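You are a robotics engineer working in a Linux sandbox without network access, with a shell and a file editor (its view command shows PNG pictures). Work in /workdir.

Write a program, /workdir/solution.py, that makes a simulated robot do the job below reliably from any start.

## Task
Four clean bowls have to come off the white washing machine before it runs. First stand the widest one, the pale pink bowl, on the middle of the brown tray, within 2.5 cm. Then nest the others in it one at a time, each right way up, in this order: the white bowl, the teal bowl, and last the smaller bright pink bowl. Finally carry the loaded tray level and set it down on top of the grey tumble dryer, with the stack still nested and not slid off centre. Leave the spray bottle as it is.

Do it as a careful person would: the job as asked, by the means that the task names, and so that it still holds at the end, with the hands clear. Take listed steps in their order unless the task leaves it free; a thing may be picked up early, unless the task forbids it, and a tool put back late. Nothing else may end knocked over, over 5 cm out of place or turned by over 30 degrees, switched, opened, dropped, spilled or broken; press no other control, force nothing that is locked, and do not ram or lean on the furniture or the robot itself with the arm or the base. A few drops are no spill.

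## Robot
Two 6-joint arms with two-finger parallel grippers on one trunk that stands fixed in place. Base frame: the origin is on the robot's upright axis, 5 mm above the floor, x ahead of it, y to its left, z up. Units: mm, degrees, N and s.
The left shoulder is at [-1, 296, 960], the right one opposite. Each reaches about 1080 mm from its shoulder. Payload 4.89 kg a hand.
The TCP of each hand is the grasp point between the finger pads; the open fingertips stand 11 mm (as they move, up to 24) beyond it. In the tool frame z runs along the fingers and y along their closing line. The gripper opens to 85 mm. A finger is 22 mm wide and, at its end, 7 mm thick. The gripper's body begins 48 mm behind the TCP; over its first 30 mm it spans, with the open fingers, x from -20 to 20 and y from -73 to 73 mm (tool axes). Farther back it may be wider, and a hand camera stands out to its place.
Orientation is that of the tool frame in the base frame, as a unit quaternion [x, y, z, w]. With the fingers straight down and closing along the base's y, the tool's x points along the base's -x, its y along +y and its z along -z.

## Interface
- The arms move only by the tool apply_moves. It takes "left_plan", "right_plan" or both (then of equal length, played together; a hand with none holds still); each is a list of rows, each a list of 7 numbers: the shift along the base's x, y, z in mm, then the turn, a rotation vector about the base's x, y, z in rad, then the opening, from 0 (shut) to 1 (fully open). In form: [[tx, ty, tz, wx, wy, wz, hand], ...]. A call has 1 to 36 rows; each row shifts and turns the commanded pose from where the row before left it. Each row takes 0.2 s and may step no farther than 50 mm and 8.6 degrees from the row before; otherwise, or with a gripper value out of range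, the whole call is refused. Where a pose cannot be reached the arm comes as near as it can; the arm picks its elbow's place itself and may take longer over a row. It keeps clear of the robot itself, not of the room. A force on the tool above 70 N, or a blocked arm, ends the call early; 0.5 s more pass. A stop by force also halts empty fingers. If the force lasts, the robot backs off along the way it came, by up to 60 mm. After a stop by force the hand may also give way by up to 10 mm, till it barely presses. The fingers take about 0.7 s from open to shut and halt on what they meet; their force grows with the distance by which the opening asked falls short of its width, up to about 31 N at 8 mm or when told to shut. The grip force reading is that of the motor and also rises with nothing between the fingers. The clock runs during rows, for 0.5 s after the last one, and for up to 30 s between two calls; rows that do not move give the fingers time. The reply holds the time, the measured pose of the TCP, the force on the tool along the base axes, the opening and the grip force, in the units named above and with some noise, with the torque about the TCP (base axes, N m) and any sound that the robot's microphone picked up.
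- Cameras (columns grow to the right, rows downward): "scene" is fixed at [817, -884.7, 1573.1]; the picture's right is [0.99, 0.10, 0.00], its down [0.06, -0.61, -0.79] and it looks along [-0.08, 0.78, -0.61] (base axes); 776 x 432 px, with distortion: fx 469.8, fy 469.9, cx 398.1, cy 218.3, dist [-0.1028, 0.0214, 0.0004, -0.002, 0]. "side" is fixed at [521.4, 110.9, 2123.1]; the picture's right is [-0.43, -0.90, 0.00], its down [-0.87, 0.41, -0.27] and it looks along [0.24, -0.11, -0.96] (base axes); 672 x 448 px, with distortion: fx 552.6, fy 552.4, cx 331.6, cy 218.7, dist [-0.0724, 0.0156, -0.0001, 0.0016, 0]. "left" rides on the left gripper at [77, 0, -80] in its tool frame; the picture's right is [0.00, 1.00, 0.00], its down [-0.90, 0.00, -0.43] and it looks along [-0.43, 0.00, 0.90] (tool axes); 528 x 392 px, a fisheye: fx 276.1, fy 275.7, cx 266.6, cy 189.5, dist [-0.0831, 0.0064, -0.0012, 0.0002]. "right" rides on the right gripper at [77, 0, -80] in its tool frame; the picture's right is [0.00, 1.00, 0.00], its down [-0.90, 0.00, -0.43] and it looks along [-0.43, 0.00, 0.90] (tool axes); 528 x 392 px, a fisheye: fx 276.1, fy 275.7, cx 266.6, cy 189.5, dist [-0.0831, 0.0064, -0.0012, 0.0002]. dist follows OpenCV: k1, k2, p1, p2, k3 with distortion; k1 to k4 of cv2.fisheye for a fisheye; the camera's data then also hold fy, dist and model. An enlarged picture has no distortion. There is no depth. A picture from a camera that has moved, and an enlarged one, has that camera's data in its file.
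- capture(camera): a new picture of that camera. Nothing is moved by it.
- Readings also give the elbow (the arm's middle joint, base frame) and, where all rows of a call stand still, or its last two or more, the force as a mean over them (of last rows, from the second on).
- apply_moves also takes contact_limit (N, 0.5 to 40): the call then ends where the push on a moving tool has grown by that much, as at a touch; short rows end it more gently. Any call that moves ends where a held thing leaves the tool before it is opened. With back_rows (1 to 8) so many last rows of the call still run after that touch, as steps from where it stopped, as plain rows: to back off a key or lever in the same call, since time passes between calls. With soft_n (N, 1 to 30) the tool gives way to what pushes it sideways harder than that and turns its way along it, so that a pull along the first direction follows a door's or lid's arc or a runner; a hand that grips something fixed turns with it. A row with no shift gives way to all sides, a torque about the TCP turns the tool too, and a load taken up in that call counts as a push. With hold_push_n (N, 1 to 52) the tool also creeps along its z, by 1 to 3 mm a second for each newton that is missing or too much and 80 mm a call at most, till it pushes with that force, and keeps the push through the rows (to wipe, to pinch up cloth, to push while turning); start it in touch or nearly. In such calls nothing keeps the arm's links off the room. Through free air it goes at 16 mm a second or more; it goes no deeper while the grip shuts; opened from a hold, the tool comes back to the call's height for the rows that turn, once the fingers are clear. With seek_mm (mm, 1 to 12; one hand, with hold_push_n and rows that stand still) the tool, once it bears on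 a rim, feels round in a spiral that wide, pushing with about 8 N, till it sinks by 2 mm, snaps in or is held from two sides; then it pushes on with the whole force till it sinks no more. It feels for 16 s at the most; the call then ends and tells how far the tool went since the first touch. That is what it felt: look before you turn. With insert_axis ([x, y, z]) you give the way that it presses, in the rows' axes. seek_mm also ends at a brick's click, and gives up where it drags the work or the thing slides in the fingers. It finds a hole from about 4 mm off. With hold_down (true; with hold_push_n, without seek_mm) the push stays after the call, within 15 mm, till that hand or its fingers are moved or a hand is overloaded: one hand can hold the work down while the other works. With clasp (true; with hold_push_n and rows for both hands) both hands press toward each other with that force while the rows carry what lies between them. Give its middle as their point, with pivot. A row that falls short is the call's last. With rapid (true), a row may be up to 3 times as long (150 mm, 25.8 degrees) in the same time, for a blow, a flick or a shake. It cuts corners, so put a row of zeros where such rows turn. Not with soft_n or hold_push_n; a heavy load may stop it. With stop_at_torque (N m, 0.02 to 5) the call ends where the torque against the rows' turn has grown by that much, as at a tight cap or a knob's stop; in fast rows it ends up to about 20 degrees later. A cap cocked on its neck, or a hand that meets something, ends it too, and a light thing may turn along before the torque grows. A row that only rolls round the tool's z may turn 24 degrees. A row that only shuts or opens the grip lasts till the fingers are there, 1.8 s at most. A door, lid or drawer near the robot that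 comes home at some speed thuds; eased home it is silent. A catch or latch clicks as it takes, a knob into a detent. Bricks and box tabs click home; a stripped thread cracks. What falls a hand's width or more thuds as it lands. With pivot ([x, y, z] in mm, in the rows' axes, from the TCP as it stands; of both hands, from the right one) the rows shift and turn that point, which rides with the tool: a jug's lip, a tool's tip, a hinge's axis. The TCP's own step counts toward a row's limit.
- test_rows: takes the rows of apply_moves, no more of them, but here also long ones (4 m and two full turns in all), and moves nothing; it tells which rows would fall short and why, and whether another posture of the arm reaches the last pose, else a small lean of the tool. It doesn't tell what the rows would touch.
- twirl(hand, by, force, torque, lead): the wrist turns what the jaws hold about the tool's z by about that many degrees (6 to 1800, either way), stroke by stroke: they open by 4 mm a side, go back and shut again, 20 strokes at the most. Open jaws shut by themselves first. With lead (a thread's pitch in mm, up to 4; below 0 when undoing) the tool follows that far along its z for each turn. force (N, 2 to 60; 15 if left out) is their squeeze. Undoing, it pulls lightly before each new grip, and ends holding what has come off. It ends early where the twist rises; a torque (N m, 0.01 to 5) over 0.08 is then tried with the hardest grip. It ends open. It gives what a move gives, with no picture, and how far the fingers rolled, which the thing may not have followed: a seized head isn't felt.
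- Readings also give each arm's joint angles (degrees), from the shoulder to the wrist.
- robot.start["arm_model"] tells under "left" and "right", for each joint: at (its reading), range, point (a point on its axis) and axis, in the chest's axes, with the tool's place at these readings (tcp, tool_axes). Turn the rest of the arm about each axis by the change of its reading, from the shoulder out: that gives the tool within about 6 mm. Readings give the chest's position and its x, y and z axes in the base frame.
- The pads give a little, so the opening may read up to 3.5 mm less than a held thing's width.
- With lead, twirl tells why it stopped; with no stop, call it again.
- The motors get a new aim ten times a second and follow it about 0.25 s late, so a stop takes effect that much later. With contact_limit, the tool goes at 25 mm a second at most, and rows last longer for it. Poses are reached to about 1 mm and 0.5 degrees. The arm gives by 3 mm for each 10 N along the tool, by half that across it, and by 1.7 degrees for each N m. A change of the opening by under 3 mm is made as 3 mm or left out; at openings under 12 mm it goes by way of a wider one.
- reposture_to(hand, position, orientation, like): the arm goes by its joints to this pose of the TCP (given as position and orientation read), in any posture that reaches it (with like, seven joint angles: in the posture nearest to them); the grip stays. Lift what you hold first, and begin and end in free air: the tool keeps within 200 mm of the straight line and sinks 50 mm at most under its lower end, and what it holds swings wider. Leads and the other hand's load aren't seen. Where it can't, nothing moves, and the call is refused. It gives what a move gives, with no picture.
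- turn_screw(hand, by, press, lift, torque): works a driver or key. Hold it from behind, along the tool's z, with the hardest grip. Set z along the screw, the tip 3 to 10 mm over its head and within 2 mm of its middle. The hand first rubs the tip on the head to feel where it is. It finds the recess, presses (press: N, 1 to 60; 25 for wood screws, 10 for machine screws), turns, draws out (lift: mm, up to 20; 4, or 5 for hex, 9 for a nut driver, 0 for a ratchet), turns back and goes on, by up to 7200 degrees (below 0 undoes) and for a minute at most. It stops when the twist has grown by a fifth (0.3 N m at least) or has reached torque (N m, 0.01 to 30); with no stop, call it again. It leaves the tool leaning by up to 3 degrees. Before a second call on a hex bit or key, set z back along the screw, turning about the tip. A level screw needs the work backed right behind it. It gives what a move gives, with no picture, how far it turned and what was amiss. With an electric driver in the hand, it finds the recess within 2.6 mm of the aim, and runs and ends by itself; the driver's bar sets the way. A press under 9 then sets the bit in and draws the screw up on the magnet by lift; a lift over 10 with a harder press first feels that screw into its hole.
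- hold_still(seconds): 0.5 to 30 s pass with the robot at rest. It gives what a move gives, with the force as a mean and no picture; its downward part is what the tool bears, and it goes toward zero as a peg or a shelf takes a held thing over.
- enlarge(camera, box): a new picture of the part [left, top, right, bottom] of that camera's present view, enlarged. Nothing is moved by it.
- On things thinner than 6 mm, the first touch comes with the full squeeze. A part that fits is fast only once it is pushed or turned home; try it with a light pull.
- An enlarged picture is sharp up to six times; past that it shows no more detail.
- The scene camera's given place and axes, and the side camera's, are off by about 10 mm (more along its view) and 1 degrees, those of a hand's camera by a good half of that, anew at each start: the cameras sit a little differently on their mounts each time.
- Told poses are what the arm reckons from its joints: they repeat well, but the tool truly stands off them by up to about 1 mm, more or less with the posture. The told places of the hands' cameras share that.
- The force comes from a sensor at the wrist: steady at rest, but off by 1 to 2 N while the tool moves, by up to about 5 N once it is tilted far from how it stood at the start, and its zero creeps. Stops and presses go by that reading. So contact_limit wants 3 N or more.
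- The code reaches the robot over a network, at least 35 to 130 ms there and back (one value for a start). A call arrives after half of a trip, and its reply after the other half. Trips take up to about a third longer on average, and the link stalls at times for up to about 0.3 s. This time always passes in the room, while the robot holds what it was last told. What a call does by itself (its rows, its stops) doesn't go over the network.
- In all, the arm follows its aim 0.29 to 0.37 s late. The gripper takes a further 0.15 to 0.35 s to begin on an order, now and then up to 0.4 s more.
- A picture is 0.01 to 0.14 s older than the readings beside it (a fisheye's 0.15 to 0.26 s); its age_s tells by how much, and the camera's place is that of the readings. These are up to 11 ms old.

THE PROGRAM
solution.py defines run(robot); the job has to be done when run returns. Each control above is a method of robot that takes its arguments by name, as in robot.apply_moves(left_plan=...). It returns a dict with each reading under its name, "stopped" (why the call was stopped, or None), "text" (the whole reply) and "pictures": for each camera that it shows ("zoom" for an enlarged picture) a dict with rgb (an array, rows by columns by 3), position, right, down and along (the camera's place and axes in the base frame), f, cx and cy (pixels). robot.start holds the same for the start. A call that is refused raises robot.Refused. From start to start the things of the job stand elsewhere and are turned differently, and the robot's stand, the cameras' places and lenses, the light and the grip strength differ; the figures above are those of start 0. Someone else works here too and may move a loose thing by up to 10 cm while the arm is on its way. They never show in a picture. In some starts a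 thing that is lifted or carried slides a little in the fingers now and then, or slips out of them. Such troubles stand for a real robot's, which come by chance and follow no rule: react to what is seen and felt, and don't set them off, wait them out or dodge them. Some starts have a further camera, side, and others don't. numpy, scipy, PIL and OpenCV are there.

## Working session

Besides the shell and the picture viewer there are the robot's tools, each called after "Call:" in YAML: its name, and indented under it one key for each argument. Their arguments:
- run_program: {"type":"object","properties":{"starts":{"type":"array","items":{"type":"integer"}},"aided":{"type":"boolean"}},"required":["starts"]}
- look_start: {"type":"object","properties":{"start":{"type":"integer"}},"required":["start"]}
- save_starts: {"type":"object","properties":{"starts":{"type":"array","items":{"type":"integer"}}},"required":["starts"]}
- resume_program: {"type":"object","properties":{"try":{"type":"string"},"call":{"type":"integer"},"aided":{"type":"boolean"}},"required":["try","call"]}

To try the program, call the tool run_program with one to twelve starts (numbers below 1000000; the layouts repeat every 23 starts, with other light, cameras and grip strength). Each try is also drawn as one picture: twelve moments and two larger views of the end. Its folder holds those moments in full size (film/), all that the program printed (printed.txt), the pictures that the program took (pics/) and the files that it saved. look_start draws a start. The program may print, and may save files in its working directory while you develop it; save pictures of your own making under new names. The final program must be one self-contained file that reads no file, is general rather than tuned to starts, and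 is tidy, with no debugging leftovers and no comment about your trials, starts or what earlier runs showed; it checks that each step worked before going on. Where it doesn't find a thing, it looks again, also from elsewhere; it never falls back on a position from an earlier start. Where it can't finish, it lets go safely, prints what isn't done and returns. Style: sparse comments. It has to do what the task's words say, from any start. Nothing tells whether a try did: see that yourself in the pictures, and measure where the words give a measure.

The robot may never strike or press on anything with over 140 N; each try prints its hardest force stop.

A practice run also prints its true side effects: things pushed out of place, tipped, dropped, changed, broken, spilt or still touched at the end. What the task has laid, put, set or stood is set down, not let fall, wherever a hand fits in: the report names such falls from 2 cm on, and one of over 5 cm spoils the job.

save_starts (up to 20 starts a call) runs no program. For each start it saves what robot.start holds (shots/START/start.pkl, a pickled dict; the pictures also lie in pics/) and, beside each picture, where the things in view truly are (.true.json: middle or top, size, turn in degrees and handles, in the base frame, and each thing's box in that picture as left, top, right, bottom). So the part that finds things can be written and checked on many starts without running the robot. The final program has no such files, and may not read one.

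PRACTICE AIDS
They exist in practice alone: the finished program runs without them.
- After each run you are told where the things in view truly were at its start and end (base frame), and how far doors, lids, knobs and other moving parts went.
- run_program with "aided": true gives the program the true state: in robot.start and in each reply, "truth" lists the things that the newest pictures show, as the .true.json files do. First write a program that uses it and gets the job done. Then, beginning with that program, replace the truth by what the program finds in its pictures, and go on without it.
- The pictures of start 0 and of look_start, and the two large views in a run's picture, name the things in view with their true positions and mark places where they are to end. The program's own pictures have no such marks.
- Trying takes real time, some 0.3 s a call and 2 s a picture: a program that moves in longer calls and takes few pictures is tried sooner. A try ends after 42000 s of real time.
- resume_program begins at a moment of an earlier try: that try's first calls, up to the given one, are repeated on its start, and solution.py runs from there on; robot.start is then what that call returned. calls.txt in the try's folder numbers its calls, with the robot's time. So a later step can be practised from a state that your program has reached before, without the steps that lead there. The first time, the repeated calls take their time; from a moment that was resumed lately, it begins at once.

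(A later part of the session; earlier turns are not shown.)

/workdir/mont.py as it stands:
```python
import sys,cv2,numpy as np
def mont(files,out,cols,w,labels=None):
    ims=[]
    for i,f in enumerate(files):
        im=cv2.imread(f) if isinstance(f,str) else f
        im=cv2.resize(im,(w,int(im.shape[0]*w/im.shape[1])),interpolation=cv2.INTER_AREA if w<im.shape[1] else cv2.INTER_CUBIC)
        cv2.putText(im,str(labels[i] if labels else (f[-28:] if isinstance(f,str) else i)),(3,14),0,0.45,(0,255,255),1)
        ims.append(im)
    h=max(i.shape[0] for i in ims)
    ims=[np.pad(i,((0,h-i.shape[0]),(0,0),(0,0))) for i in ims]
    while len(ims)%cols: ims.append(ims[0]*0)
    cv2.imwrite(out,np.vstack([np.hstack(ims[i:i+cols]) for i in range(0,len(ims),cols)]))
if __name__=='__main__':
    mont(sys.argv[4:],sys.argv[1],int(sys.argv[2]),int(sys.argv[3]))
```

```bash
cd /workdir && cat src/6_job.py; cat exp/devwrap.py
```

```text
# ---------------------------------------------------------------- the job

class Job:
    def __init__(self, robot):
        self.rig = Rig(robot)
        self.world = World(None)
        self.eyes, self.plan = Lookout(self.rig, self.world), Planner(self.rig, self.world)
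        self.step = "finding the tray and the bowls"

    def go(self, hand, goal):
        """Bring an empty hand to the goal; False if there is no way or it was stopped."""
        legs = self.plan.route(hand, goal)
        self.rig.opening[hand] = TRAVEL_OPENING
        return bool(legs) and not any(self.rig.follow({hand: leg}, FAST) for leg in legs)

    def watch(self, hand, target, **options):
        return any(self.go(hand, pose) for pose in self.plan.viewpoints(hand, target, **options)[:4])

    def seek(self, bowl=None):
        """Look from one place after another till the bowl, or else the tray, is found."""
        for attempt in range(12):
            views = self.eyes.look(*HANDS)
            found = self.eyes.locate_tray(views)
            if self.eyes.locate_bowl(bowl, views) if bowl else found:
                return
            last = self.world.bowls.get(bowl) if bowl else self.world.tray
            anywhere = self.world.spot(WASHER, *RNG.uniform(0.2, 0.8, 2))
            self.plan.setbacks += 1
            self.watch(HANDS[attempt % 2], anywhere if last is None or attempt > 3 else place(last))
        raise Unfinished(f"the {bowl.name if bowl else 'tray'} was not found")

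    def get_bearings(self):
        """Calibrate the hand cameras and find the furniture; returns the views that served."""
        rig, pictures = self.rig, self.rig.robot.start["pictures"]
        for swing in (40, -80, 120, 0):
            ready = [hand in rig.mounts or rig.calibrate(hand, pictures.get(hand)) for hand in HANDS]
            views = [rig.view(camera, pictures.get(camera)) for camera in ("scene", *HANDS)]
            self.world.room = search_room(views)
            if all(ready) and self.world.room is not None:
                return views
            rig.move({hand: rig.aim[hand] @ turn(0, 0, swing * DEG) for hand in HANDS}, FAST)
            pictures = {}
        raise Unfinished("the washing machine and the dryer were not found")

    def survey(self):
        world, eyes = self.world, self.eyes
        earlier = self.get_bearings()
        world.note_clutter(earlier)
        self.watch("left", world.spot(DRYER, 0.45, 0.2), distance=480)
        self.watch("right", world.spot(WASHER, 0.5, 0.4), distance=450)
        earlier += eyes.look(*HANDS)
        self.watch("left", world.spot(WASHER, 0.5, 0.6), distance=450)
        views = eyes.look(*HANDS)
        if not eyes.locate_tray(earlier[1:] + views):
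            self.seek()
            earlier, views = earlier + views, eyes.look(*HANDS)
        world.room[2, 3] = place(world.tray)[2]
        world.room = fit(partial(room_score, earlier[1:] + views), world.room, (20, 20, 0, 0, 0, 2),
                         (8, 8, 4, 4, 4, 2, 2, 2), pivot=shift(0, -320, 0))
        world.note_clutter(earlier + views)
        for bowl in sorted(BOWLS, key=lambda bowl: -length(bowl.tint[:2])):
            eyes.locate_bowl(bowl, views, earlier[1:-1])
        feet = [place(pose)[2] - bowl.height for bowl, pose in world.bowls.items()]
        world.room[2, 3] = world.tray[2, 3] = np.median([world.top, *feet])

    def choose_move(self, bowl):
        """The bowl to take next, its grasps, and a bare place for it if it can't go straight to its seat."""
        top = self.world.uppermost(bowl)
        for aside in [None] * (top == bowl) + list(self.plan.free_seats(top)[:40:4]):
            options = self.plan.bowl_grasps(top, self.world.seat(top) if aside is None else aside)
            if options:
                return top, options, aside
        raise Unfinished(f"the {top.name} is out of reach")

    def approach(self, bowl, options):
        """Bring a hand before the bowl while the other watches the tray; returns it with its grasp."""
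        for hand, tool in options[:8]:
            before = tool @ shift(0, 0, -STANDOFF)
            there = pose_of(place(self.world.tray - self.world.bowls[bowl]) + 110 * UP) @ tool
            self.watch(OTHER[hand], place(self.world.tray), avoid=np.array([tool, before, there]))
            if self.go(hand, before):
                return hand, inverse(self.world.bowls[bowl]) @ tool
        raise Unfinished(f"there is no clear way to the {bowl.name}")

    def pick(self, hand, bowl, grasp):
        """Pinch the rim and lift; returns the bowl's pose in the tool frame, or None."""
        rig, world = self.rig, self.world
        expected = world.bowls[bowl] @ grasp
        views = self.eyes.look(*HANDS)
        self.eyes.locate_tray(views)
        self.eyes.review(views)
        if self.eyes.missing or length(place(world.bowls[bowl] @ grasp - expected)) > 12:
            return None
        rig.move({hand: expected @ shift(0, 0, -bowl.depth - 12)}, SLOW)
        found = self.eyes.locate_bowl(bowl, self.eyes.look(hand))
        tool = world.bowls[bowl] @ grasp
        gap = self.plan.gap(hand, rig.arms[hand].solve(tool[None]), ignore=world.stack_at(place(world.bowls[bowl])), tops=False)
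        if found and gap > 0 and length(place(tool - expected)) < 12 and not rig.move({hand: tool}, 2 * CREEP, touch=True):
            rig.grip([hand], 0)
        if not rig.holds(hand) or rig.width(hand) > bowl.wall + 8:
            self.release(hand, bowl, world.bowls[bowl])
            return None
        centre = place(world.bowls[bowl])
        rig.raise_by([hand], max(self.plan.hover(bowl, centre) - centre[2], 10), SLOW)
        # The pads turn the bowl about the pinched spot till its wall lies flat between them.
        out = unit(place(grasp) * [1, 1, 0])
        wall = pose_of((bowl.radius - 5) * out - bowl.depth / 2 * UP)
        extra = np.arcsin(abs(grasp[2, 1])) - bowl.flare
        return inverse(grasp) @ wall @ turn(*(extra * np.cross(UP, out))) @ inverse(wall)

    def see_held(self, hand, bowl, held, views):
        """How the bowl now sits in the fingers."""
        tool, pivot = self.rig.measured(hand), inverse(held) @ shift(0, 0, TIP - 6)
        for spread in ((3, 1, 3, 3, 4, 3), (6, 2, 6, 8, 14, 6)):
            pose = self.eyes.measure_bowl(bowl, views, tool @ held, spread, pivot=pivot)
            if pose is not None:
                return inverse(tool) @ pose
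        return held

    def put(self, hand, bowl, held, aside):
        """Take the held bowl to its seat, or aside, looking again before each stage."""
        rig, world = self.rig, self.world
        for stage in range(10):
            if not rig.holds(hand):
                break
            views = self.eyes.look(*HANDS)
            held = self.see_held(hand, bowl, held, views)
            world.bowls[bowl] = rig.measured(hand) @ held
            tray_seen = self.eyes.locate_tray(views)
            self.eyes.review(views, bowl)
            seat = world.seat(bowl) if aside is None else aside
            if stage < 6 and (self.eyes.missing or not tray_seen and bowl == BOWLS[0]):
                self.plan.setbacks += 2
                self.watch(OTHER[hand], place(next((world.bowls[lost] for lost in self.eyes.missing), world.tray)))
            elif apart(place(rig.aim[hand] @ held), seat) < 15:
                if self.lower(hand, bowl, held, seat, 5 + 1.5 * stage):
                    break
            elif aside is None and world.next_bowl() != bowl or not self.convey(hand, bowl, held, seat, stage > 0):
                aside = self.plan.free_seats(bowl)[stage]
        else:
            rig.raise_by([hand], world.top + bowl.height - 8 - place(rig.aim[hand] @ held)[2], CREEP, touch=True)
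        self.release(hand, bowl, rig.measured(hand) @ held)

    def convey(self, hand, bowl, held, seat, all_the_way):
        """Carry the bowl to the side of the seat or all the way over it; False if there is no way."""
        way = self.plan.bowl_way(hand, bowl, inverse(held), seat)
        if way is None:
            return False
        beside, onward = way
        self.watch(OTHER[hand], place(self.world.tray), avoid=np.concatenate([leg[::-4][::-1] for leg in beside + onward]))
        for leg in beside + onward * all_the_way:
            if not self.rig.holds(hand) or self.rig.follow({hand: leg}, CARRY):
                break
        return True

    def lower(self, hand, bowl, held, seat, leeway):
        """Let the bowl down till it touches; if that is not at its seat, lift it again."""
        rig = self.rig
        pose = righted(rig.aim[hand] @ held)
        if bowl == BOWLS[1]:  # leave room for the outer finger inside the wide bowl
            seat = seat + 3 * heading(bearing(place(pose - rig.aim[hand])))
        seated = pose_of(seat, pose[:3, :3]) @ inverse(held)
        above = shift(0, 0, self.plan.hover(bowl, seat) - seat[2]) @ seated
        if not rig.move({hand: above}, SLOW) and not rig.move({hand: shift(0, 0, 7) @ seated}, 2 * CREEP, touch=True):
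            rig.raise_by([hand], -13, CREEP / 2, touch=True)
        if rig.holds(hand) and place(rig.measured(hand) - seated)[2] > leeway:
            rig.move({hand: above}, SLOW)
            return False
        return True

    def release(self, hand, bowl, pose):
        self.rig.grip([hand], max(RELEASE_OPENING, self.rig.width(hand) + 6))
        self.rig.move({hand: self.rig.aim[hand] @ shift(0, 0, -STANDOFF)}, SLOW)
        self.world.bowls[bowl] = pose
        self.eyes.missing.add(bowl)

    def bring(self, bowl):
        bowl, options, aside = self.choose_move(bowl)
        hand, grasp = self.approach(bowl, options)
        held = self.pick(hand, bowl, grasp)
        if held is not None:
            self.put(hand, bowl, held, aside)

    def take_tray(self, grasps, goal):
        """Pinch the tray's wall with the given hands; False if it had moved or was missed."""
        rig, world, expected = self.rig, self.world, self.world.tray
        above = {hand: withdrawn(expected @ grasp, STANDOFF) for hand, grasp in grasps.items()}
        for order in (list(grasps), list(grasps)[::-1]):
            if any(length(place(rig.aim[hand] - above[hand])) > 40 for hand in grasps):
                self.watch(OTHER[order[0]], place(expected), avoid=np.array([above[order[0]]] + [goal @ grasps[order[0]]] * (len(grasps) < 2)))
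            if all(self.go(hand, above[hand]) for hand in order):
                break
        else:
            raise Unfinished("there is no clear way to the tray")
        if not self.eyes.locate_tray(self.eyes.look(*HANDS)):
            return False
        if length(apply(world.tray, TRAY_CORNERS) - apply(expected, TRAY_CORNERS)).max() > 10:
            return False
        rig.opening.update(dict.fromkeys(grasps, TRAY_OPENING))
        tools = {hand: world.tray @ grasp for hand, grasp in grasps.items()}
        rig.move({hand: withdrawn(tool, 24) for hand, tool in tools.items()}, SLOW)
        if rig.move(tools, CREEP, touch=True):
            rig.raise_by(grasps, 1, CREEP)
        if all(length(place(rig.measured(hand) - tool)) < 9 for hand, tool in tools.items()):
            rig.grip(grasps, 0)
        if all(rig.holds(hand) for hand in grasps):
            return True
        self.leave_tray(grasps)
        return False

    def leave_tray(self, hands):
        self.rig.grip(hands, TRAY_OPENING - 4)
        self.rig.move({hand: withdrawn(self.rig.aim[hand], STANDOFF) for hand in hands}, SLOW)

    def carry(self):
        rig, world = self.rig, self.world
        plan = self.plan.tray_move()
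        if plan is None:
            raise Unfinished("the hands cannot both reach the tray")
        grasps, goal = plan
        if not self.take_tray(grasps, goal):
            return
        grasps = {hand: inverse(world.tray) @ rig.aim[hand] for hand in grasps}
        lift = TRAY_LIFT if len(grasps) == 2 else 0.0
        trays = shift(0, 0, lift) @ line(world.tray, goal, 30)
        if not rig.raise_by(grasps, lift, 2 * CREEP) and all(rig.holds(hand) for hand in grasps):
            rig.follow({hand: trays @ grasp for hand, grasp in grasps.items()}, 2 * SLOW)
        self.set_tray_down(grasps)

    def set_tray_down(self, grasps):
        """Lower the tray where it is till each hand that still holds it has felt it land."""
        rig, world = self.rig, self.world

        def height(hand):
            return place(rig.aim[hand] - grasps[hand])[2] - world.top

        rig.move({hand: shift(0, 0, -height(hand)) @ rig.aim[hand] for hand in grasps if rig.holds(hand)}, CREEP, touch=True)
        for hand in grasps:
            if rig.holds(hand) and height(hand) > 2:
                rig.raise_by([hand], -height(hand), CREEP, touch=True)
        hand = min(grasps, key=height)
        tray = rig.aim[hand] @ inverse(grasps[hand])
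        world.move_tray(level_pose([*place(tray)[:2], world.top, yaw_of(tray)]))
        self.leave_tray(grasps)

    def work(self):
        world = self.world
        self.survey()
        for _ in range(30):
            for bowl in BOWLS:
                if bowl in self.eyes.missing:
                    self.seek(bowl)
            step = world.next_step()
            self.plan.setbacks = self.plan.setbacks + 1 if step == self.step else 0
            self.step, world.settled = step, tuple(takewhile(world.is_seated, BOWLS))
            if world.next_bowl():
                self.bring(world.next_bowl())
                continue
            if not world.is_delivered():
                self.carry()
            for hand in [hand for hand in HANDS[::-1] if not self.watch(hand, place(world.tray), distance=400)]:
                self.watch(hand, place(world.tray))
            self.seek()
            self.seek(BOWLS[-1])
            if world.next_step() is None:
                return
        raise Unfinished("too many attempts failed")

    def let_go(self):
        """Set down whatever is held and draw the hands back from it."""
        hands = [hand for hand in HANDS if self.rig.holds(hand)]
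        if hands:
            self.rig.raise_by(hands, -150, CREEP, touch=True)
            self.leave_tray(hands)


def run(robot):
    job = Job(robot)
    try:
        job.work()
    except (Unfinished, robot.Refused) as trouble:
        print(f"Not done: {job.step}, and what follows it ({trouble}).")
        job.let_go()


# ---- development wrapper
import pickle as _pk, json as _js
_DEV={'truth':None,'log':[],'ids':{},'n':0}
import builtins as _bi, time as _time
def print(*a):
    if str(a[0]).startswith('Not done'): _bi.print(*a)
    with open('dev.txt','a') as f: _bi.print(*a,file=f)
np.set_printoptions(precision=1,suppress=True,linewidth=170)
def _true(what):
    th=_DEV['truth']
    if th is None: return None
    if what in('room','tray'):
        t=th.get(what)
        return t and level_pose([*(t.get('top') or [*t['centre'][:2],t['foot_top_z'][0]]),(t['yaw']+(90 if what=='room' else 0))*DEG])
    t=th.get(BOWLS.index(what))
    return t and (np.array([*t['centre'][:2],(t['centre'][2]+np.mean(t['foot_top_z']))/2+what.height/2 if t['tilt']==0 else t['centre'][2]+what.height/2]),t['tilt'])
def _absorb(r):
    tr=r.get('truth')
    if not tr: return
    th=_DEV['truth']=dict(_DEV['truth'] or {})
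    before=dict(th)
    mix=[t for t in tr if t['name']=='mixing bowl']
    for t in tr:
        k={'manicure bowl':0,'rinse bowl':1,'stone tray':'tray','tumble dryer top':'room'}.get(t['name'])
        if k is not None: th[k]=t
    if len(mix)==2: th[2],th[3]=mix
    elif len(mix)==1 and 2 in th: th[min((2,3),key=lambda k:np.linalg.norm(np.subtract(th[k]['centre'],mix[0]['centre'])))]=mix[0]
    hands=[r.get(h+'_position') or _DEV['pos'][i] for i,h in enumerate(HANDS)]; old=_DEV.get('pos',hands); _DEV['pos']=hands
    for k in th:
        if k!='room' and k in before:
            d=np.subtract(th[k]['centre'],before[k]['centre'])
            if length(d)>25 and not _DEV.get('shut'): print('[%d]'%_DEV['n'],'JUMP',k,d,'yaw',th[k]['yaw']-before[k]['yaw'],'hands',[int(length(np.subtract(p,before[k]['centre']))) for p in old+hands])
def note(tag,what,pose,views,values,shown,ok,quiet=False):
    t=_true(what); name=getattr(what,'name',what); msg=''; err=None
    if isinstance(what,str):
        if t is not None: err=place(pose)-place(t); msg='err %s yaw %.1f'%(err,wrap(2*(yaw_of(pose)-yaw_of(t)))/2/DEG)
    else:
        if t is not None: err=place(pose)-what.height/2*(pose[:3,2]-UP)-t[0]; msg='err %s tilt %d/'%(err,t[1])
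        msg+='%.1f'%(tilt_of(pose)/DEG)
    if not quiet: print('[%d]'%_DEV['n'],tag,name,np.round(place(pose)).astype(int),msg,'q',' '.join('%.2f'%v for v in values),'seen %.2f'%shown[1],'ok' if ok else 'NO')
    if t is not None:
        for v in views: _DEV['ids'].setdefault(id(v.lens),v.lens)
        _DEV['log'].append(dict(n=_DEV['n'],tag=tag,what=name,pose=pose,true=t,err=err,values=values,shown=shown,ok=ok,views=[dict(id=id(v.lens),pose=v.pose,white=v.white,clear=np.packbits(v.clear)) for v in views],truth=_DEV['truth']))
def _hook(cls,name,after):
    old=getattr(cls,name)
    def new(self,*a,**k):
        r=old(self,*a,**k); after(self,r,*a); return r
    setattr(cls,name,new)
import sys as _sys
def _caller():
    f=_sys._getframe(); names=[]
    while f: names.append(f.f_code.co_name); f=f.f_back
    return '/'.join([n for n in names if n in('survey','pick','see_held','put','review','seek','take_tray')][::-1])
def _say(*a): print('[%d]'%_DEV['n'],*a)
def _state():
    th=_DEV['truth']
    return th and [tuple(int(x) for x in np.subtract(th[k]['centre'],th['tray']['centre']))+(th[k]['tilt'],) for k in range(4) if k in th]
_hook(Lookout,'tray_ok',lambda s,r,views,pose,values,shown: note(_caller(),'tray',pose,views,values,shown,r))
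_hook(Lookout,'bowl_ok',lambda s,r,bowl,views,pose,values,shown: note(_caller(),bowl,pose,views,values,shown,r))
_hook(Lookout,'gone',lambda s,r,bowl,views,pose,values,shown: note('gone?',bowl,pose,views,values,shown,not r,not r))
def _fused(s,r,bowl,*a):
    t=_true(bowl)
    if r is not None and t is not None: _say('  fused',_caller(),bowl.name,'err',place(r)-bowl.height/2*(r[:3,2]-UP)-t[0],'tilt %d/%.1f'%(t[1],tilt_of(r)/DEG))
_hook(Lookout,'measure_bowl',_fused)
_hook(Job,'survey',lambda s,r: _true('room') is not None and _say('room err',place(s.world.room-_true('room')),'%.1f'%(wrap(yaw_of(s.world.room)-yaw_of(_true('room')))/DEG),'clutter',len(s.world.clutter)))
def _ortho(s,r,views):
    xs=np.arange(350,-350,-3.);ys=np.arange(400,-350,-3.); P=apply(s.room,grid(xs,ys,[0])).reshape(len(xs),len(ys),3); ims=[]
    for v in (views[0],views[min(3,len(views)-1)]):
        im=cv2.remap(np.ascontiguousarray(v.lens['rgb'][...,::-1]),v.project(P).astype(np.float32),None,cv2.INTER_LINEAR)
        for x,y in s.clutter: cv2.circle(im,(int((400-y)/3),int((350-x)/3)),1,(0,0,255),-1)
        ims.append(im)
    cv2.imwrite('clutter.png',np.hstack(ims))
_hook(World,'note_clutter',_ortho)
_hook(Job,'approach',lambda s,r,bowl,o: _say('== approach',bowl.name,r[0],'lean %.0f sway %.0f'%(np.arcsin(abs(r[1][2,1]))/DEG,np.arcsin(r[1][2,0])/DEG)))
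_hook(Job,'lower',lambda s,r,hand,bowl,held,seat,lee: _say('lowered',r,place(s.rig.measured(hand)@held)-seat,s.rig.readings[hand+'_wrist_force'],_state()))
_hook(Job,'go',lambda s,r,hand,goal: r or _say('GO FAILED',hand,place(goal)))
_hook(Job,'watch',lambda s,r,hand,goal: r or _say('WATCH FAILED',hand,goal))
_hook(Rig,'grip',lambda s,r,hands,o: _say('grip',o,[(s.width(h),s.readings[h+'_wrist_force']) for h in hands],_state() if o else ''))
_hook(Rig,'follow',lambda s,r,*a: r and 'fell short' in r and _say('SHORT',r))
_hook(Planner,'bowl_way',lambda s,r,*a: r is None and _say('NO WAY'))
_hook(Planner,'tray_move',lambda s,r: _say('== carry plan',r and ([(place(g).round(),'lean %.0f sway %.0f'%(np.arcsin(abs(g[2,1]))/DEG,np.arcsin(g[2,0])/DEG)) for g in r[0].values()],'margin %.0f'%edge_margin(r[1],s.world.room,DRYER))))
def _tray(s,r,paths,*a):
    if len(paths)==2 and not any(s.opening.values()): _say('two hands',r,[(s.width(h),s.readings[h+'_wrist_force']) for h in HANDS],_DEV['truth'] and [_DEV['truth']['tray'][k] for k in('foot_top_z','tilt')])
_hook(Rig,'follow',_tray)
class _Spy:
    def __init__(s,r): s._r=r; s.start=r.start; s.Refused=r.Refused; _absorb(r.start)
    def __getattr__(s,n):
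        def f(**k):
            _DEV['n']+=1; r=getattr(s._r,n)(**k)
            if n=='apply_moves': _DEV['shut']=any(p[0][6]==0 for h,p in k.items() if h.endswith('_plan'))
            _absorb(r)
            if r.get('stopped') and 'changed by as much' not in r['stopped']: print('[%d]'%_DEV['n'],'STOP',r['stopped'][:110])
            if n=='apply_moves':
                extra=[l for l in r['text'].split('\n') if not l.startswith(('t:','left','right','chest','stopped'))]
                if extra: print('[%d]'%_DEV['n'],'TEXT',' | '.join(extra)[:200])
            return r
        return f
_run=run
def run(robot):
    try: _run(_Spy(robot))
    finally:
        _say('END',_state()); _bi.print('END',_state(),'cpu %.0f'%_time.process_time())
        if _DEV['log']: _pk.dump(dict(log=_DEV['log'],views=_DEV['ids'],start={k:v for k,v in robot.start.items()}),open('log.pkl','wb'))
```

```bash
cd /workdir && cp -r src old/src_d && cat ed.py && awk 'length > 120 {print FILENAME": "FNR": "length}' src/*.py && cat tmp/simrun.sh && sed -n 1,200p tmp/sim.py
```

```text
import re
def swap(path,name,new):
    """replace top-level def/class or a method (name with leading 4 spaces in new)"""
    s=open(path).read(); new=new.strip('\n')
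    ind=re.match(r' *',new).group()
    m=re.search(r'^(%s@\w+\n)?%s(def|class) %s\b.*\n(?:(?:%s[ ]+.*)?\n)*'%(ind,ind,name,ind),s,re.M)
    assert m,name
    old=m.group(); tail=old[len(old.rstrip('\n')):]
    open(path,'w').write(s[:m.start()]+(new+tail if new else '')+s[m.end():])
def sub(path,a,b):
    s=open(path).read(); assert s.count(a)==1,(s.count(a),a); open(path,'w').write(s.replace(a,b))
src/3_vision.py: 248: 121
src/4x_look.py: 19: 122
src/4x_look.py: 55: 122
src/4x_look.py: 98: 121
src/5_plan.py: 155: 122
src/6_job.py: 97: 128
src/6_job.py: 98: 123
src/6_job.py: 150: 123
src/6_job.py: 190: 143
src/6_job.py: 237: 125
cd /workdir; export OMP_NUM_THREADS=1 OPENBLAS_NUM_THREADS=1; m=$((($1+$2)/2))
python tmp/sim.py r $1 $m > tmp/s1.txt 2>&1 & python tmp/sim.py r $m $2 > tmp/s2.txt 2>&1; wait; cat tmp/s1.txt tmp/s2.txt > tmp/s.txt
grep -c " ok " tmp/s.txt; grep -E "FAIL|NOWAY|ASIDE|DROP|WATCH|DRAG|Error|worst \[ ?-" tmp/s.txt | cut -c1-200
"""offline kinematic test of planner + job logic with true-state vision. usage: sim.py first last"""
import sys,time; sys.path.insert(0,'.')
from dev import load,room_of
import core as C
from core import *
np.set_printoptions(precision=0,suppress=True,linewidth=170)
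import os
SHOTS=sorted(map(int,os.listdir('shots'))); ODD=[51,266,289,38,61,84,176,19,42,65,15,130,5,6,18,156,238]
def shot(seed): return seed if seed<1000 else ODD[seed%len(ODD)] if seed%10000>=5000 else SHOTS[seed%len(SHOTS)]
class Robot:
    class Refused(Exception): pass
    def __init__(s,seed):
        s.rng=np.random.default_rng(seed); st,th=load(shot(seed)); o,a=room_of(th); s.start=st
        w=s.w=World(level_pose([*o,a]))
        for b,t in zip(BOWLS,[t for t in th if 'bowl' in t['name']]): w.bowls[b]=shift(*t['centre'][:2],o[2]+b.height)
        t=[t for t in th if 'tray' in t['name']][0]; w.tray=level_pose([*t['centre'][:2],o[2],t['yaw']*DEG])
        c=s.rng.uniform((-30,80),(150,230)); w.clutter=c+grid((-40,-20,0,20,40),(-40,-20,0,20,40))
        s.T={h:pose_of(st[h+'_position'],Rotation.from_quat(st[h+'_orientation']).as_matrix()) for h in HANDS}
        s.arms={h:Arm(h,st) for h in HANDS}
        s.width=dict.fromkeys(HANDS,85.); s.held={}; s.n=0; s.rows=0; s.ev=[]; s.worst=[99,99,99]
        s.victim=[None,'tray','tray','tray',*BOWLS][s.rng.integers(8) if seed<10000 else 1] if seed>=1000 else None
        s.when=s.rng.integers(3,50 if s.victim=='tray' else 6)
    def disturb(s):
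        w=s.w; v=s.victim
        for _ in range(300):
            d=shift(*(s.rng.uniform(50,100)*heading(s.rng.uniform(0,7))))
            if v=='tray':
                T=d@w.tray@turn(0,0,s.rng.uniform(-25,25)*DEG); w2=copy(w); w2.move_tray(T)
                if edge_margin(T,w.room,WASHER)>-10 and all(w.off_tray(place(p)[None])<0 or w2.off_tray(place(p)[None])>b.radius for b,p in w.bowls.items()):
                    w.move_tray(T); break
            else:
                P=d@w.bowls[v]; p=place(P)
                if w.inset(p[None])>v.radius*.7 and w.off_tray(p[None])>v.radius and all(b==v or apart(p,place(q))>b.radius+v.radius+3 for b,q in w.bowls.items()):
                    w.bowls[v]=P; break
        s.victim=None; s.ev.append('moved '+getattr(v,'name',v)[:6])
    def apply_moves(s,left_plan=None,right_plan=None,**k):
        s.n+=1; w=s.w
        if s.victim and s.n>=s.when and not s.held and 'contact_limit' not in k and all(place(T)[2]>w.top+150 or apart(place(T),place(w.tray if s.victim=='tray' else w.bowls[s.victim]))>250 for T in s.T.values()): s.disturb()
        plans={h:p for h,p in zip(HANDS,(left_plan,right_plan)) if p}
        n=len(next(iter(plans.values()))); assert n<=36; s.rows+=n
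        for i in range(n):
            for h,p in plans.items():
                r=np.array(p[i]); assert length(r[:3])<=50 and length(r[3:6])<=8.6*DEG
                s.T[h]=pose_of(place(s.T[h])+r[:3],rotation(r[3:6])@s.T[h][:3,:3])
                tip=place(s.T[h]@shift(0,0,TIP-6))
                if r[6]==0 and h not in s.held and s.width[h]>0:
                    s.width[h]=0
                    for b,P in sorted(w.bowls.items(),key=lambda x:-place(x[1])[2]):
                        l=apply(inverse(P),tip[None])[0]
                        if abs(length(l[:2])-b.radius+4)<7 and -20<l[2]<0:
                            g=inverse(P)@s.T[h]; out=unit(l*[1,1,0]); ex=np.arcsin(abs(g[2,1]))-b.flare
                            s.held[h]=(b,inverse(g)@pose_of(l)@turn(*(ex*np.cross(UP,out)))@pose_of(-l)); s.width[h]=5; break
                    else:
                        if abs(w.off_tray(tip[None]))<8: s.held[h]=('tray',inverse(s.T[h])@w.tray); s.width[h]=3
                elif r[6]>0:
                    s.width[h]=85*r[6]
                    if h in s.held:
                        b,_=s.held.pop(h)
                        if b!='tray':
                            p=place(w.bowls[b]).copy(); seat=w.seat(b)
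                            z=seat[2] if apart(p,seat)<20 else w.top+b.height
                            if p[2]-z>15: s.ev.append('DROP')
                            w.bowls[b]=pose_of([*p[:2],z],righted(w.bowls[b])[:3,:3])
                if h in s.held:
                    b,g=s.held[h]
                    if b=='tray':
                        M=s.T[h]@g@inverse(w.tray); w.bowls={b:M@P if w.off_tray(place(P)[None])<0 else P for b,P in w.bowls.items()}; w.tray=M@w.tray
                    else: w.bowls[b]=s.T[h]@g
            if i%2==0 or i==n-1:
                q={h:s.arms[h].solve(s.T[h]) for h in HANDS}; B={h:s.arms[h].balls(q[h],s.width[h]) for h in HANDS}
                g=[balls_gap(*B.values()),min(w.gap(B[h],ignore=BOWLS,tops=False) for h in plans),min(Arm.slack(q[h]) for h in plans)/DEG]
                s.worst=np.minimum(s.worst,g)
        r={'stopped':None}
        for h in HANDS: r.update({h+'_position':place(s.T[h]),h+'_orientation':Rotation.from_matrix(s.T[h][:3,:3]).as_quat(),h+'_width':s.width[h],h+'_wrist_force':[0,0,0]})
        return r
def setup(seed):
    r=Robot(seed); j=Job(r); w=j.world; e=j.eyes
    def gb(): w.room=r.w.room.copy(); return []
    def survey():
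        w.room=r.w.room.copy(); w.clutter=r.w.clutter
        j.watch("left", w.spot(DRYER, 0.45, 0.2), distance=480); j.watch("right", w.spot(WASHER, 0.5, 0.4), distance=450); j.watch("left", w.spot(WASHER, 0.5, 0.6), distance=450)
        w.tray=r.w.tray; w.bowls=dict(r.w.bowls); e.missing.clear()
    j.survey=survey; e.look=lambda *h:[]; w.note_clutter=lambda *a:None
    def lt(v): w.move_tray(r.w.tray); return True
    def lb(b,v,*a): w.move_bowl(b,r.w.bowls[b]); e.missing.discard(b); return True
    def rv(v,held=None): w.bowls.update({b:p for b,p in r.w.bowls.items() if b!=held})
    e.locate_tray,e.locate_bowl,e.review=lt,lb,rv
    e.measure_bowl=lambda b,*a,**k: r.w.bowls[b]
    def hook(o,name,f):
        old=getattr(o,name)
        def new(*a,**k):
            x=old(*a,**k); m=f(x,*a)
            if m: r.ev.append(m)
            if len(r.ev)>25: raise RuntimeError('loop')
            return x
        setattr(o,name,new)
    hook(j,'go',lambda x,*a: not x and 'go'); hook(j,'watch',lambda x,*a: not x and 'WATCH'); hook(j.plan,'bowl_way',lambda x,*a: x is None and 'NOWAY')
    hook(j,'pick',lambda x,*a: x is None and 'repick'); hook(j,'choose_move',lambda x,*a: x[2] is not None and 'ASIDE'); hook(j,'take_tray',lambda x,g,_: (not x and 'retake') or (len(g)==1 and 'DRAG'))
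    def desc(g): return '%.0f/%.0f'%(np.arcsin(abs(g[2,1]))/DEG,np.arcsin(abs(g[2,0]))/DEG)+('' if abs(place(g@shift(0,0,TIP))[1])<5 else '@%.0f'%place(g@shift(0,0,TIP))[1])
    hook(j,'set_tray_down',lambda x,g:' '.join(desc(v) for v in g.values())+' m%.0f'%edge_margin(r.w.tray,r.w.room,DRYER))
    return r,j
def one(seed):
    C.RNG=np.random.default_rng(0); r,j=setup(seed); t=time.time(); res='ok'
    try: j.work()
    except (Unfinished,RuntimeError) as x: res='FAIL '+str(x)
    print(seed,res,'S%d/L%d'%(shot(seed),shot(seed)%23),'n',r.n,'rows',r.rows,'worst',r.worst,'margin %.0f'%edge_margin(r.w.tray,r.w.room,DRYER),','.join(r.ev),'%.0fs'%(time.time()-t),flush=True)
if __name__=='__main__':
    for s in (range(int(sys.argv[2]),int(sys.argv[3])) if sys.argv[1]=='r' else map(int,sys.argv[1:])): one(s)
```

```bash
cd /workdir && cat ev.sh; grep -n "take_tray\|carry plan\|grip\|two hands" runs/023_start42/dev.txt | tail -40 | cut -c1-220; ls runs/023_start42; head -5 runs/023_start42/calls.txt | cut -c1-200; tail -3 runs/023_start42/calls.txt | cut -c1-200
```

```text
# odd events of a run
grep -E "FAILED|STOP|SHORT|TEXT| NO$|NO WAY|JUMP|lowered False|Not done" runs/$1*/dev.txt | sed 's/.dev.txt//; s/runs.//' | cut -c1-165
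19:[29] grip 0 [(6.3, [0.0, 0.7, 1.5])] 
30:[45] grip 13.0 [(12.9, [0.1, 0.3, 0.9])] [(0, 1, 21, 0), (274, 68, 14, 0), (159, -189, 14, 0), (346, -132, 14, 0)]
39:[58] grip 0 [(6.3, [0.3, 0.7, 2.0])] 
51:[76] grip 13.0 [(12.9, [0.9, 0.9, 1.7])] [(-3, -4, 21, 0), (0, 0, 25, 0), (160, -189, 14, 0), (347, -132, 14, 0)]
60:[88] grip 0 [(5.6, [-0.8, -0.2, 1.5])] 
73:[107] grip 13.0 [(12.9, [0.2, 0.1, 1.4])] [(-3, -4, 21, 0), (-1, 0, 25, 0), (-1, 0, 44, 1), (347, -132, 14, 0)]
82:[119] grip 0 [(6.3, [-0.5, -0.1, 1.5])] 
93:[136] grip 13.0 [(12.9, [-0.3, 0.0, 1.1])] [(-3, -4, 21, 0), (-2, 0, 25, 0), (-2, 0, 44, 0), (-2, 0, 63, 1)]
97:[139] == carry plan ([(array([ 94., -79.,  31.]), 'lean 0 sway 15'), (array([-117.,   80.,   28.]), 'lean 8 sway -44')], 'margin -35')
98:[145] take_tray tray [507 522 842] err [-0.8  0.3 -0.9] yaw 0.1 q 0.60 0.65 0.58 seen 1.04 ok
99:[148] grip 0 [(3.1, [-0.7, 1.2, 1.0]), (4.9, [3.1, -1.6, -1.4])] 
100:[149] two hands None [(2.8, [-1.3, 1.3, -1.1]), (4.9, [2.4, -3.8, -8.1])] [[865.0, 892.0], 1]
101:[150] two hands None [(3.1, [-0.7, -0.8, -0.7]), (4.5, [1.6, -1.9, -7.1])] [[861.0, 896.0], 3]
102:[151] two hands stopped in row 14 (right hand): the force on the tool changed by as much as was asked; the commanded pose now lies on the row's line, as far along as the tool got [(3.1, [-1.3, 0.3, -0.9]), (4.5, [1.9
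103:[154] grip 18.0 [(17.8, [0.3, 1.0, 0.8]), (17.8, [0.6, -2.4, -2.0])] [(-2, -5, 21, 0), (-2, 0, 25, 0), (-2, 0, 44, 0), (-2, 0, 63, 1)]
108:[162] == carry plan ([(array([-128.,   -6.,   31.]), 'lean 0 sway 15')], 'margin 28')
109:[167] take_tray tray [265 678 842] err [ 5.5 -6.1 -0.9] yaw 0.5 q 0.52 0.38 0.79 seen 1.00 ok
114:[174] == carry plan ([(array([-128.,   -6.,   31.]), 'lean 0 sway 15')], 'margin 28')
115:[178] take_tray tray [265 677 842] err [ 6.3 -7.4 -0.9] yaw 0.9 q 0.46 0.40 0.78 seen 1.04 ok
116:[182] grip 18.0 [(17.8, [0.3, 0.2, 0.2])] [(-2, -5, 21, 0), (-2, -1, 25, 0), (-2, -1, 44, 0), (-2, 0, 63, 1)]
121:[190] == carry plan ([(array([-128.,   -6.,   31.]), 'lean 0 sway 15')], 'margin 28')
122:[194] take_tray tray [266 676 842] err [ 6.5 -7.6 -0.9] yaw 0.6 q 0.46 0.39 0.80 seen 1.04 ok
123:[197] grip 0 [(3.1, [0.6, 0.3, 0.2])] 
124:[199] grip 18.0 [(17.8, [-0.2, 0.3, -0.8])] [(-1, -6, 21, 0), (-1, -1, 25, 0), (-1, -2, 44, 0), (-1, -1, 63, 1)]
calls.txt
clutter.png
dev.txt
film
film.png
log.pkl
pics
printed.txt
solution.py
1 0.7 s enlarge
2 0.8 s enlarge
3 2.2 s enlarge
4 2.3 s enlarge
5 9.0 s apply_moves
206 340.8 s capture
207 341.1 s enlarge
208 341.6 s enlarge
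```

```bash
cd /workdir && sed -n 104,122p runs/023_start42/dev.txt | cut -c1-160; python logv.py runs/023_start42 2 520 'n==178 and what=="tray"' 2>&1 | tail -3; cat logv.py
```

```text
[159] seek tray [257 684 842] err [-1.6  0.2 -0.9] yaw -0.1 q 0.47 0.59 0.78 seen 1.29 ok
[161] seek tray [257 684 842] err [-1.8  0.4 -0.9] yaw -0.2 q 0.47 0.60 0.76 seen 1.29 ok
[162] seek bright pink bowl [258 683 943] err [ 0.2 -0.6  0.1] tilt 1/1.1 q 0.87 0.89 0.80 0.84 seen 1.00 ok
[162]   fused seek bright pink bowl err [ 0.2 -0.6  0.1] tilt 1/1.1
[162] == carry plan ([(array([-128.,   -6.,   31.]), 'lean 0 sway 15')], 'margin 28')
[167] take_tray tray [265 678 842] err [ 5.5 -6.1 -0.9] yaw 0.5 q 0.52 0.38 0.79 seen 1.00 ok
[171] seek tray [264 678 842] err [ 4.7 -5.9 -0.9] yaw 0.2 q 0.51 0.48 0.83 seen 1.17 ok
[173] seek tray [264 678 842] err [ 4.6 -5.8 -0.9] yaw 0.2 q 0.53 0.46 0.83 seen 1.17 ok
[174] seek bright pink bowl [256 683 943] err [-1.1 -1.2  1. ] tilt 1/0.5 q 0.80 0.88 0.77 0.91 seen 1.00 ok
[174]   fused seek bright pink bowl err [-1.1 -1.2  1. ] tilt 1/0.5
[174] == carry plan ([(array([-128.,   -6.,   31.]), 'lean 0 sway 15')], 'margin 28')
[178] take_tray tray [265 677 842] err [ 6.3 -7.4 -0.9] yaw 0.9 q 0.46 0.40 0.78 seen 1.04 ok
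[182] grip 18.0 [(17.8, [0.3, 0.2, 0.2])] [(-2, -5, 21, 0), (-2, -1, 25, 0), (-2, -1, 44, 0), (-2, 0, 63, 1)]
[187] seek tray [264 678 842] err [ 5.1 -5.6 -0.9] yaw 0.4 q 0.49 0.50 0.83 seen 1.12 ok
[189] seek tray [264 678 842] err [ 5.2 -5.9 -0.9] yaw 0.5 q 0.49 0.51 0.82 seen 1.08 ok
[190] seek bright pink bowl [256 685 941] err [-1.8  0.7 -1.3] tilt 1/1.2 q 0.80 0.88 0.81 0.90 seen 1.00 ok
[190]   fused seek bright pink bowl err [-1.8  0.7 -1.3] tilt 1/1.2
[190] == carry plan ([(array([-128.,   -6.,   31.]), 'lean 0 sway 15')], 'margin 28')
[194] take_tray tray [266 676 842] err [ 6.5 -7.6 -0.9] yaw 0.6 q 0.46 0.39 0.80 seen 1.04 ok
    f=glob.glob(f'runs/{run}*/**/log.pkl',recursive=True)[0] if not run.endswith('.pkl') else run
      ~~~~~~~~~~~~~~~~~~~~~~~~~~~~~~~~~~~~~~~~~~~~~~~~~~~^^^
IndexError: list index out of range
import pickle,glob,numpy as np,cv2,sys
import core as C
from mont import mont
np.set_printoptions(precision=2,suppress=True,linewidth=170)
BY={b.name:b for b in C.BOWLS}
def load(run):
    f=glob.glob(f'runs/{run}*/**/log.pkl',recursive=True)[0] if not run.endswith('.pkl') else run
    d=pickle.load(open(f,'rb'))
    def V(x):
        v=C.View(d['views'][x['id']]); v.pose=x['pose']; v.white=x['white']; v.clear=np.unpackbits(x['clear'])[:v.clear.size].reshape(v.clear.shape); return v
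    return d['log'],V,d['start']
def circle(pose,r,z=0,n=90):
    a=np.linspace(0,2*np.pi,n); return C.apply(pose,r*C.heading(a)+[0,0,z])
def shape(what,pose):
    if what=='tray':
        c=np.array([[-1,-1],[1,-1],[1,1],[-1,1],[-1,-1]])*C.TRAY_HALF
        p=np.linspace(c[:-1],c[1:],20,axis=1).reshape(-1,2)
        return [C.apply(pose,np.c_[p,np.full(len(p),z)]) for z in (22,0)]
    if what=='room':
        return [C.apply(pose,C.border(b,40)[0]) for b in (C.WASHER,C.DRYER)]
    return [circle(pose,BY[what].radius)]
def draw(v,items,k=3,crop=None,mask=False):
    im=cv2.resize(np.ascontiguousarray(v.lens['rgb'][...,::-1]),None,fx=k,fy=k,interpolation=cv2.INTER_CUBIC)
    if mask:
        cs,_=cv2.findContours(cv2.resize(v.clear,None,fx=k,fy=k,interpolation=cv2.INTER_NEAREST),cv2.RETR_LIST,cv2.CHAIN_APPROX_SIMPLE); cv2.drawContours(im,cs,-1,(0,200,200),1)
    allp=[]
    for pts,col in items:
        px=(v.project(pts)+0.5)*k-0.5; allp.append(px)
        for p in px:
            if np.abs(p).max()<5000: cv2.circle(im,tuple(np.round(p*16).astype(int)),16,col,-1,cv2.LINE_AA,4)
    if crop:
        p=np.vstack(allp); c=(p.min(0)+p.max(0))/2; h=min(max(np.ptp(p,axis=0))/2+crop,max(im.shape)/2)
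        M=np.array([[1,0,h-c[0]],[0,1,h-c[1]]]); im=cv2.warpAffine(im,np.round(M),(int(2*h),int(2*h)))
    return im
def true_pose(e):
    return e['true'] if e['what'] in('tray','room') else C.pose_of(e['true'][0])
def show(items,cols,w):
    ims=[];lab=[]
    for e,V in items:
        for k in e['views']:
            v=V(k); it=[(p,(0,255,0)) for p in shape(e['what'],true_pose(e))]+[(p,(255,0,0)) for p in shape(e['what'],e['pose'])]
            if v.read(v.clear,v.project(it[-1][0])).any(): ims.append(draw(v,it,2,50,True)); lab.append(f"{e['n']} {e['tag']} {e['what']} {e['ok']} {e['values']}")
    mont(ims,'tmp/v.png',cols,w,lab)
if __name__=='__main__':
    log,V,_=load(sys.argv[1])
    show([(e,V) for e in log if eval(sys.argv[4],{'np':np},e)],int(sys.argv[2]),int(sys.argv[3]))
```

```bash
cd /workdir && python logv.py 023_start42 3 520 'n in (161,173,178) and what=="tray"' 2>&1 | tail -3
```

```text
(no output)
```

View /workdir/tmp/v.png

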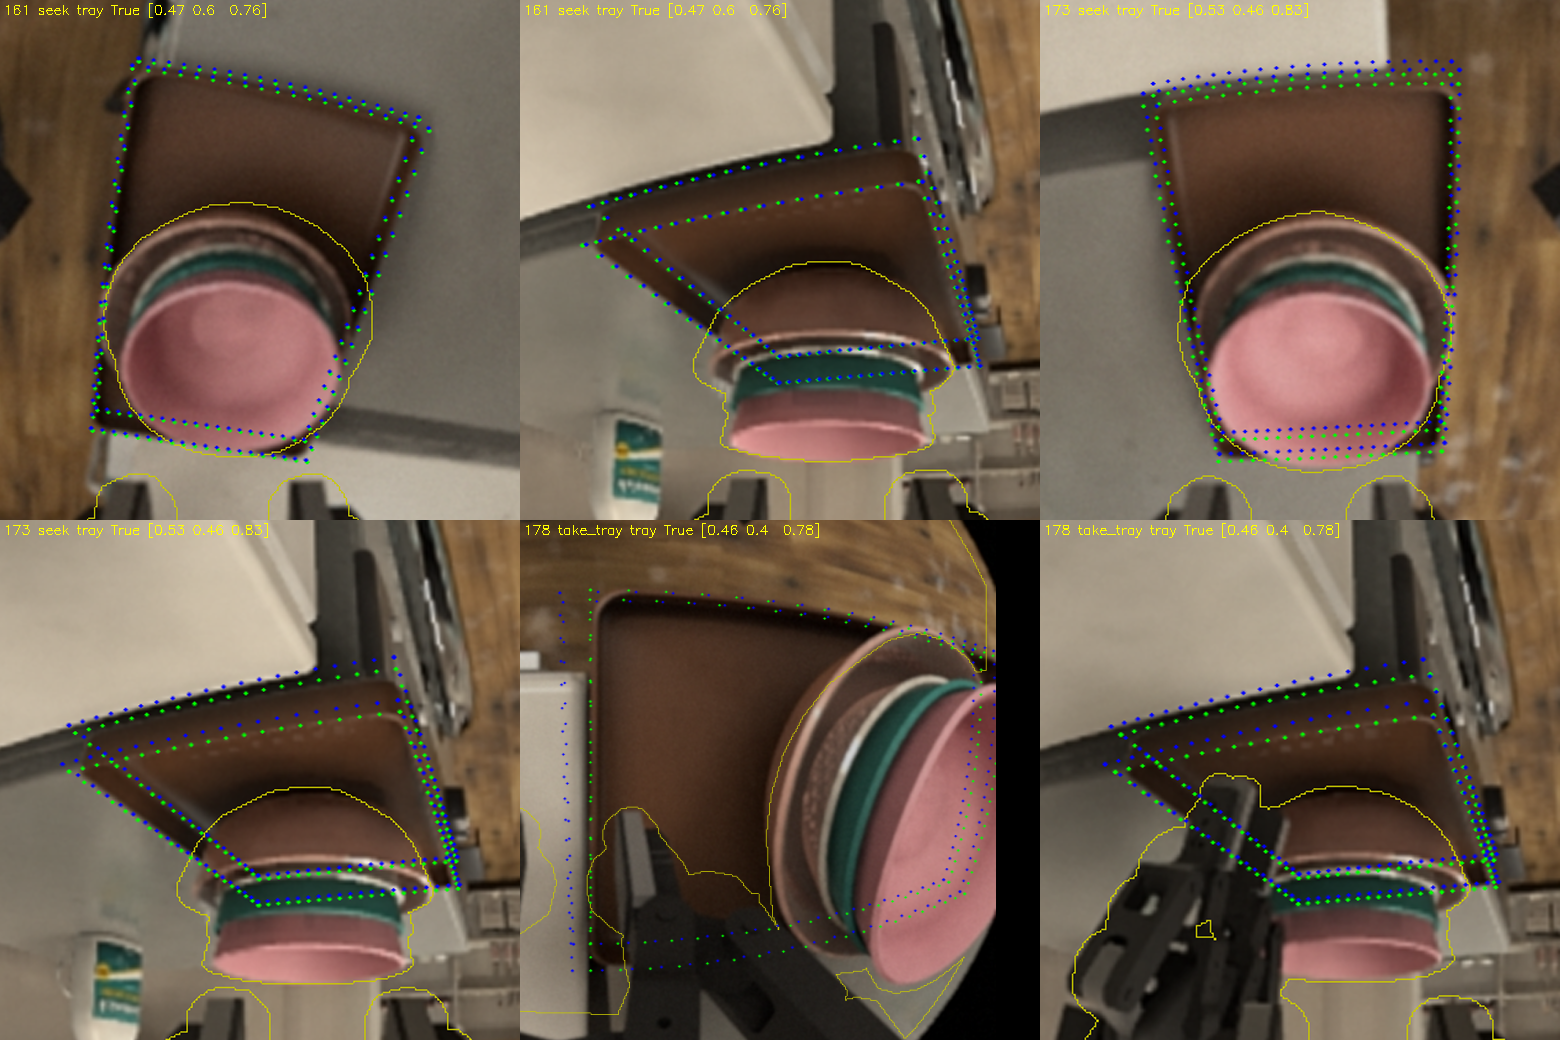

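```bash
cd /workdir && cat tmp/traytest.py; ls -d runs/*/log.pkl | wc -l
```

```text
import sys,glob,numpy as np,importlib
sys.path.insert(0,'.')
import core as C, logv
from functools import partial
mode=sys.argv[1]; part=int(sys.argv[2])
rng=np.random.default_rng(1)
res=[]
for f in sorted(glob.glob('runs/01[67]*/log.pkl'))[part::2]:
    log,V,_=logv.load(f)
    masks={}
    for e in log:
        for k in e['views']: masks[k['id']]=masks.get(k['id'],0)|k['clear']
    seen=set(); z=None
    for e in log:
        if e['what']!='tray' or e['n'] in seen: continue
        seen.add(e['n'])
        if e['tag']=='survey': continue
        if e['tag']!='take_tray' and rng.random()>0.3: continue
        views=[V({**k,'clear':masks[k['id']]}) for k in e['views']]
        th=e['truth']; r=th['room']; z=e['pose'][2,3]
        w=C.World(C.level_pose([*r['top'][:2],z,(r['yaw']+90)*C.DEG]))
        true=e['true'].copy(); true[2,3]=z
        w.tray=true
        for i,b in enumerate(C.BOWLS): w.bowls[b]=C.pose_of(np.add(th[i]['centre'],[0,0,b.height/2]))
        d=rng.uniform(20,100) if mode=='moved' else 2
        w.move_tray(C.shift(*(d*C.heading(rng.uniform(0,7))))@true@C.turn(0,0,rng.normal()*(0.2 if mode=='moved' else 0.01)))
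        L=C.Lookout(None,w)
        ok=L.locate_tray(views)
        err=C.length(C.apply(w.tray,C.TRAY_CORNERS)-C.apply(true,C.TRAY_CORNERS)).max()
        res.append((ok,err))
        if not ok or err>7: print(f[5:-8],e['n'],e['tag'],ok,'%.1f'%err,'d %.0f'%d,C.appraise(C.tray_evidence,[L.screened(v) for v in views],w.tray if ok else true).ravel())
res=np.array(res); print(mode,len(res),'ok',res[:,0].mean(),np.percentile(res[res[:,0]>0,1],[50,90,99,100]))
45
```

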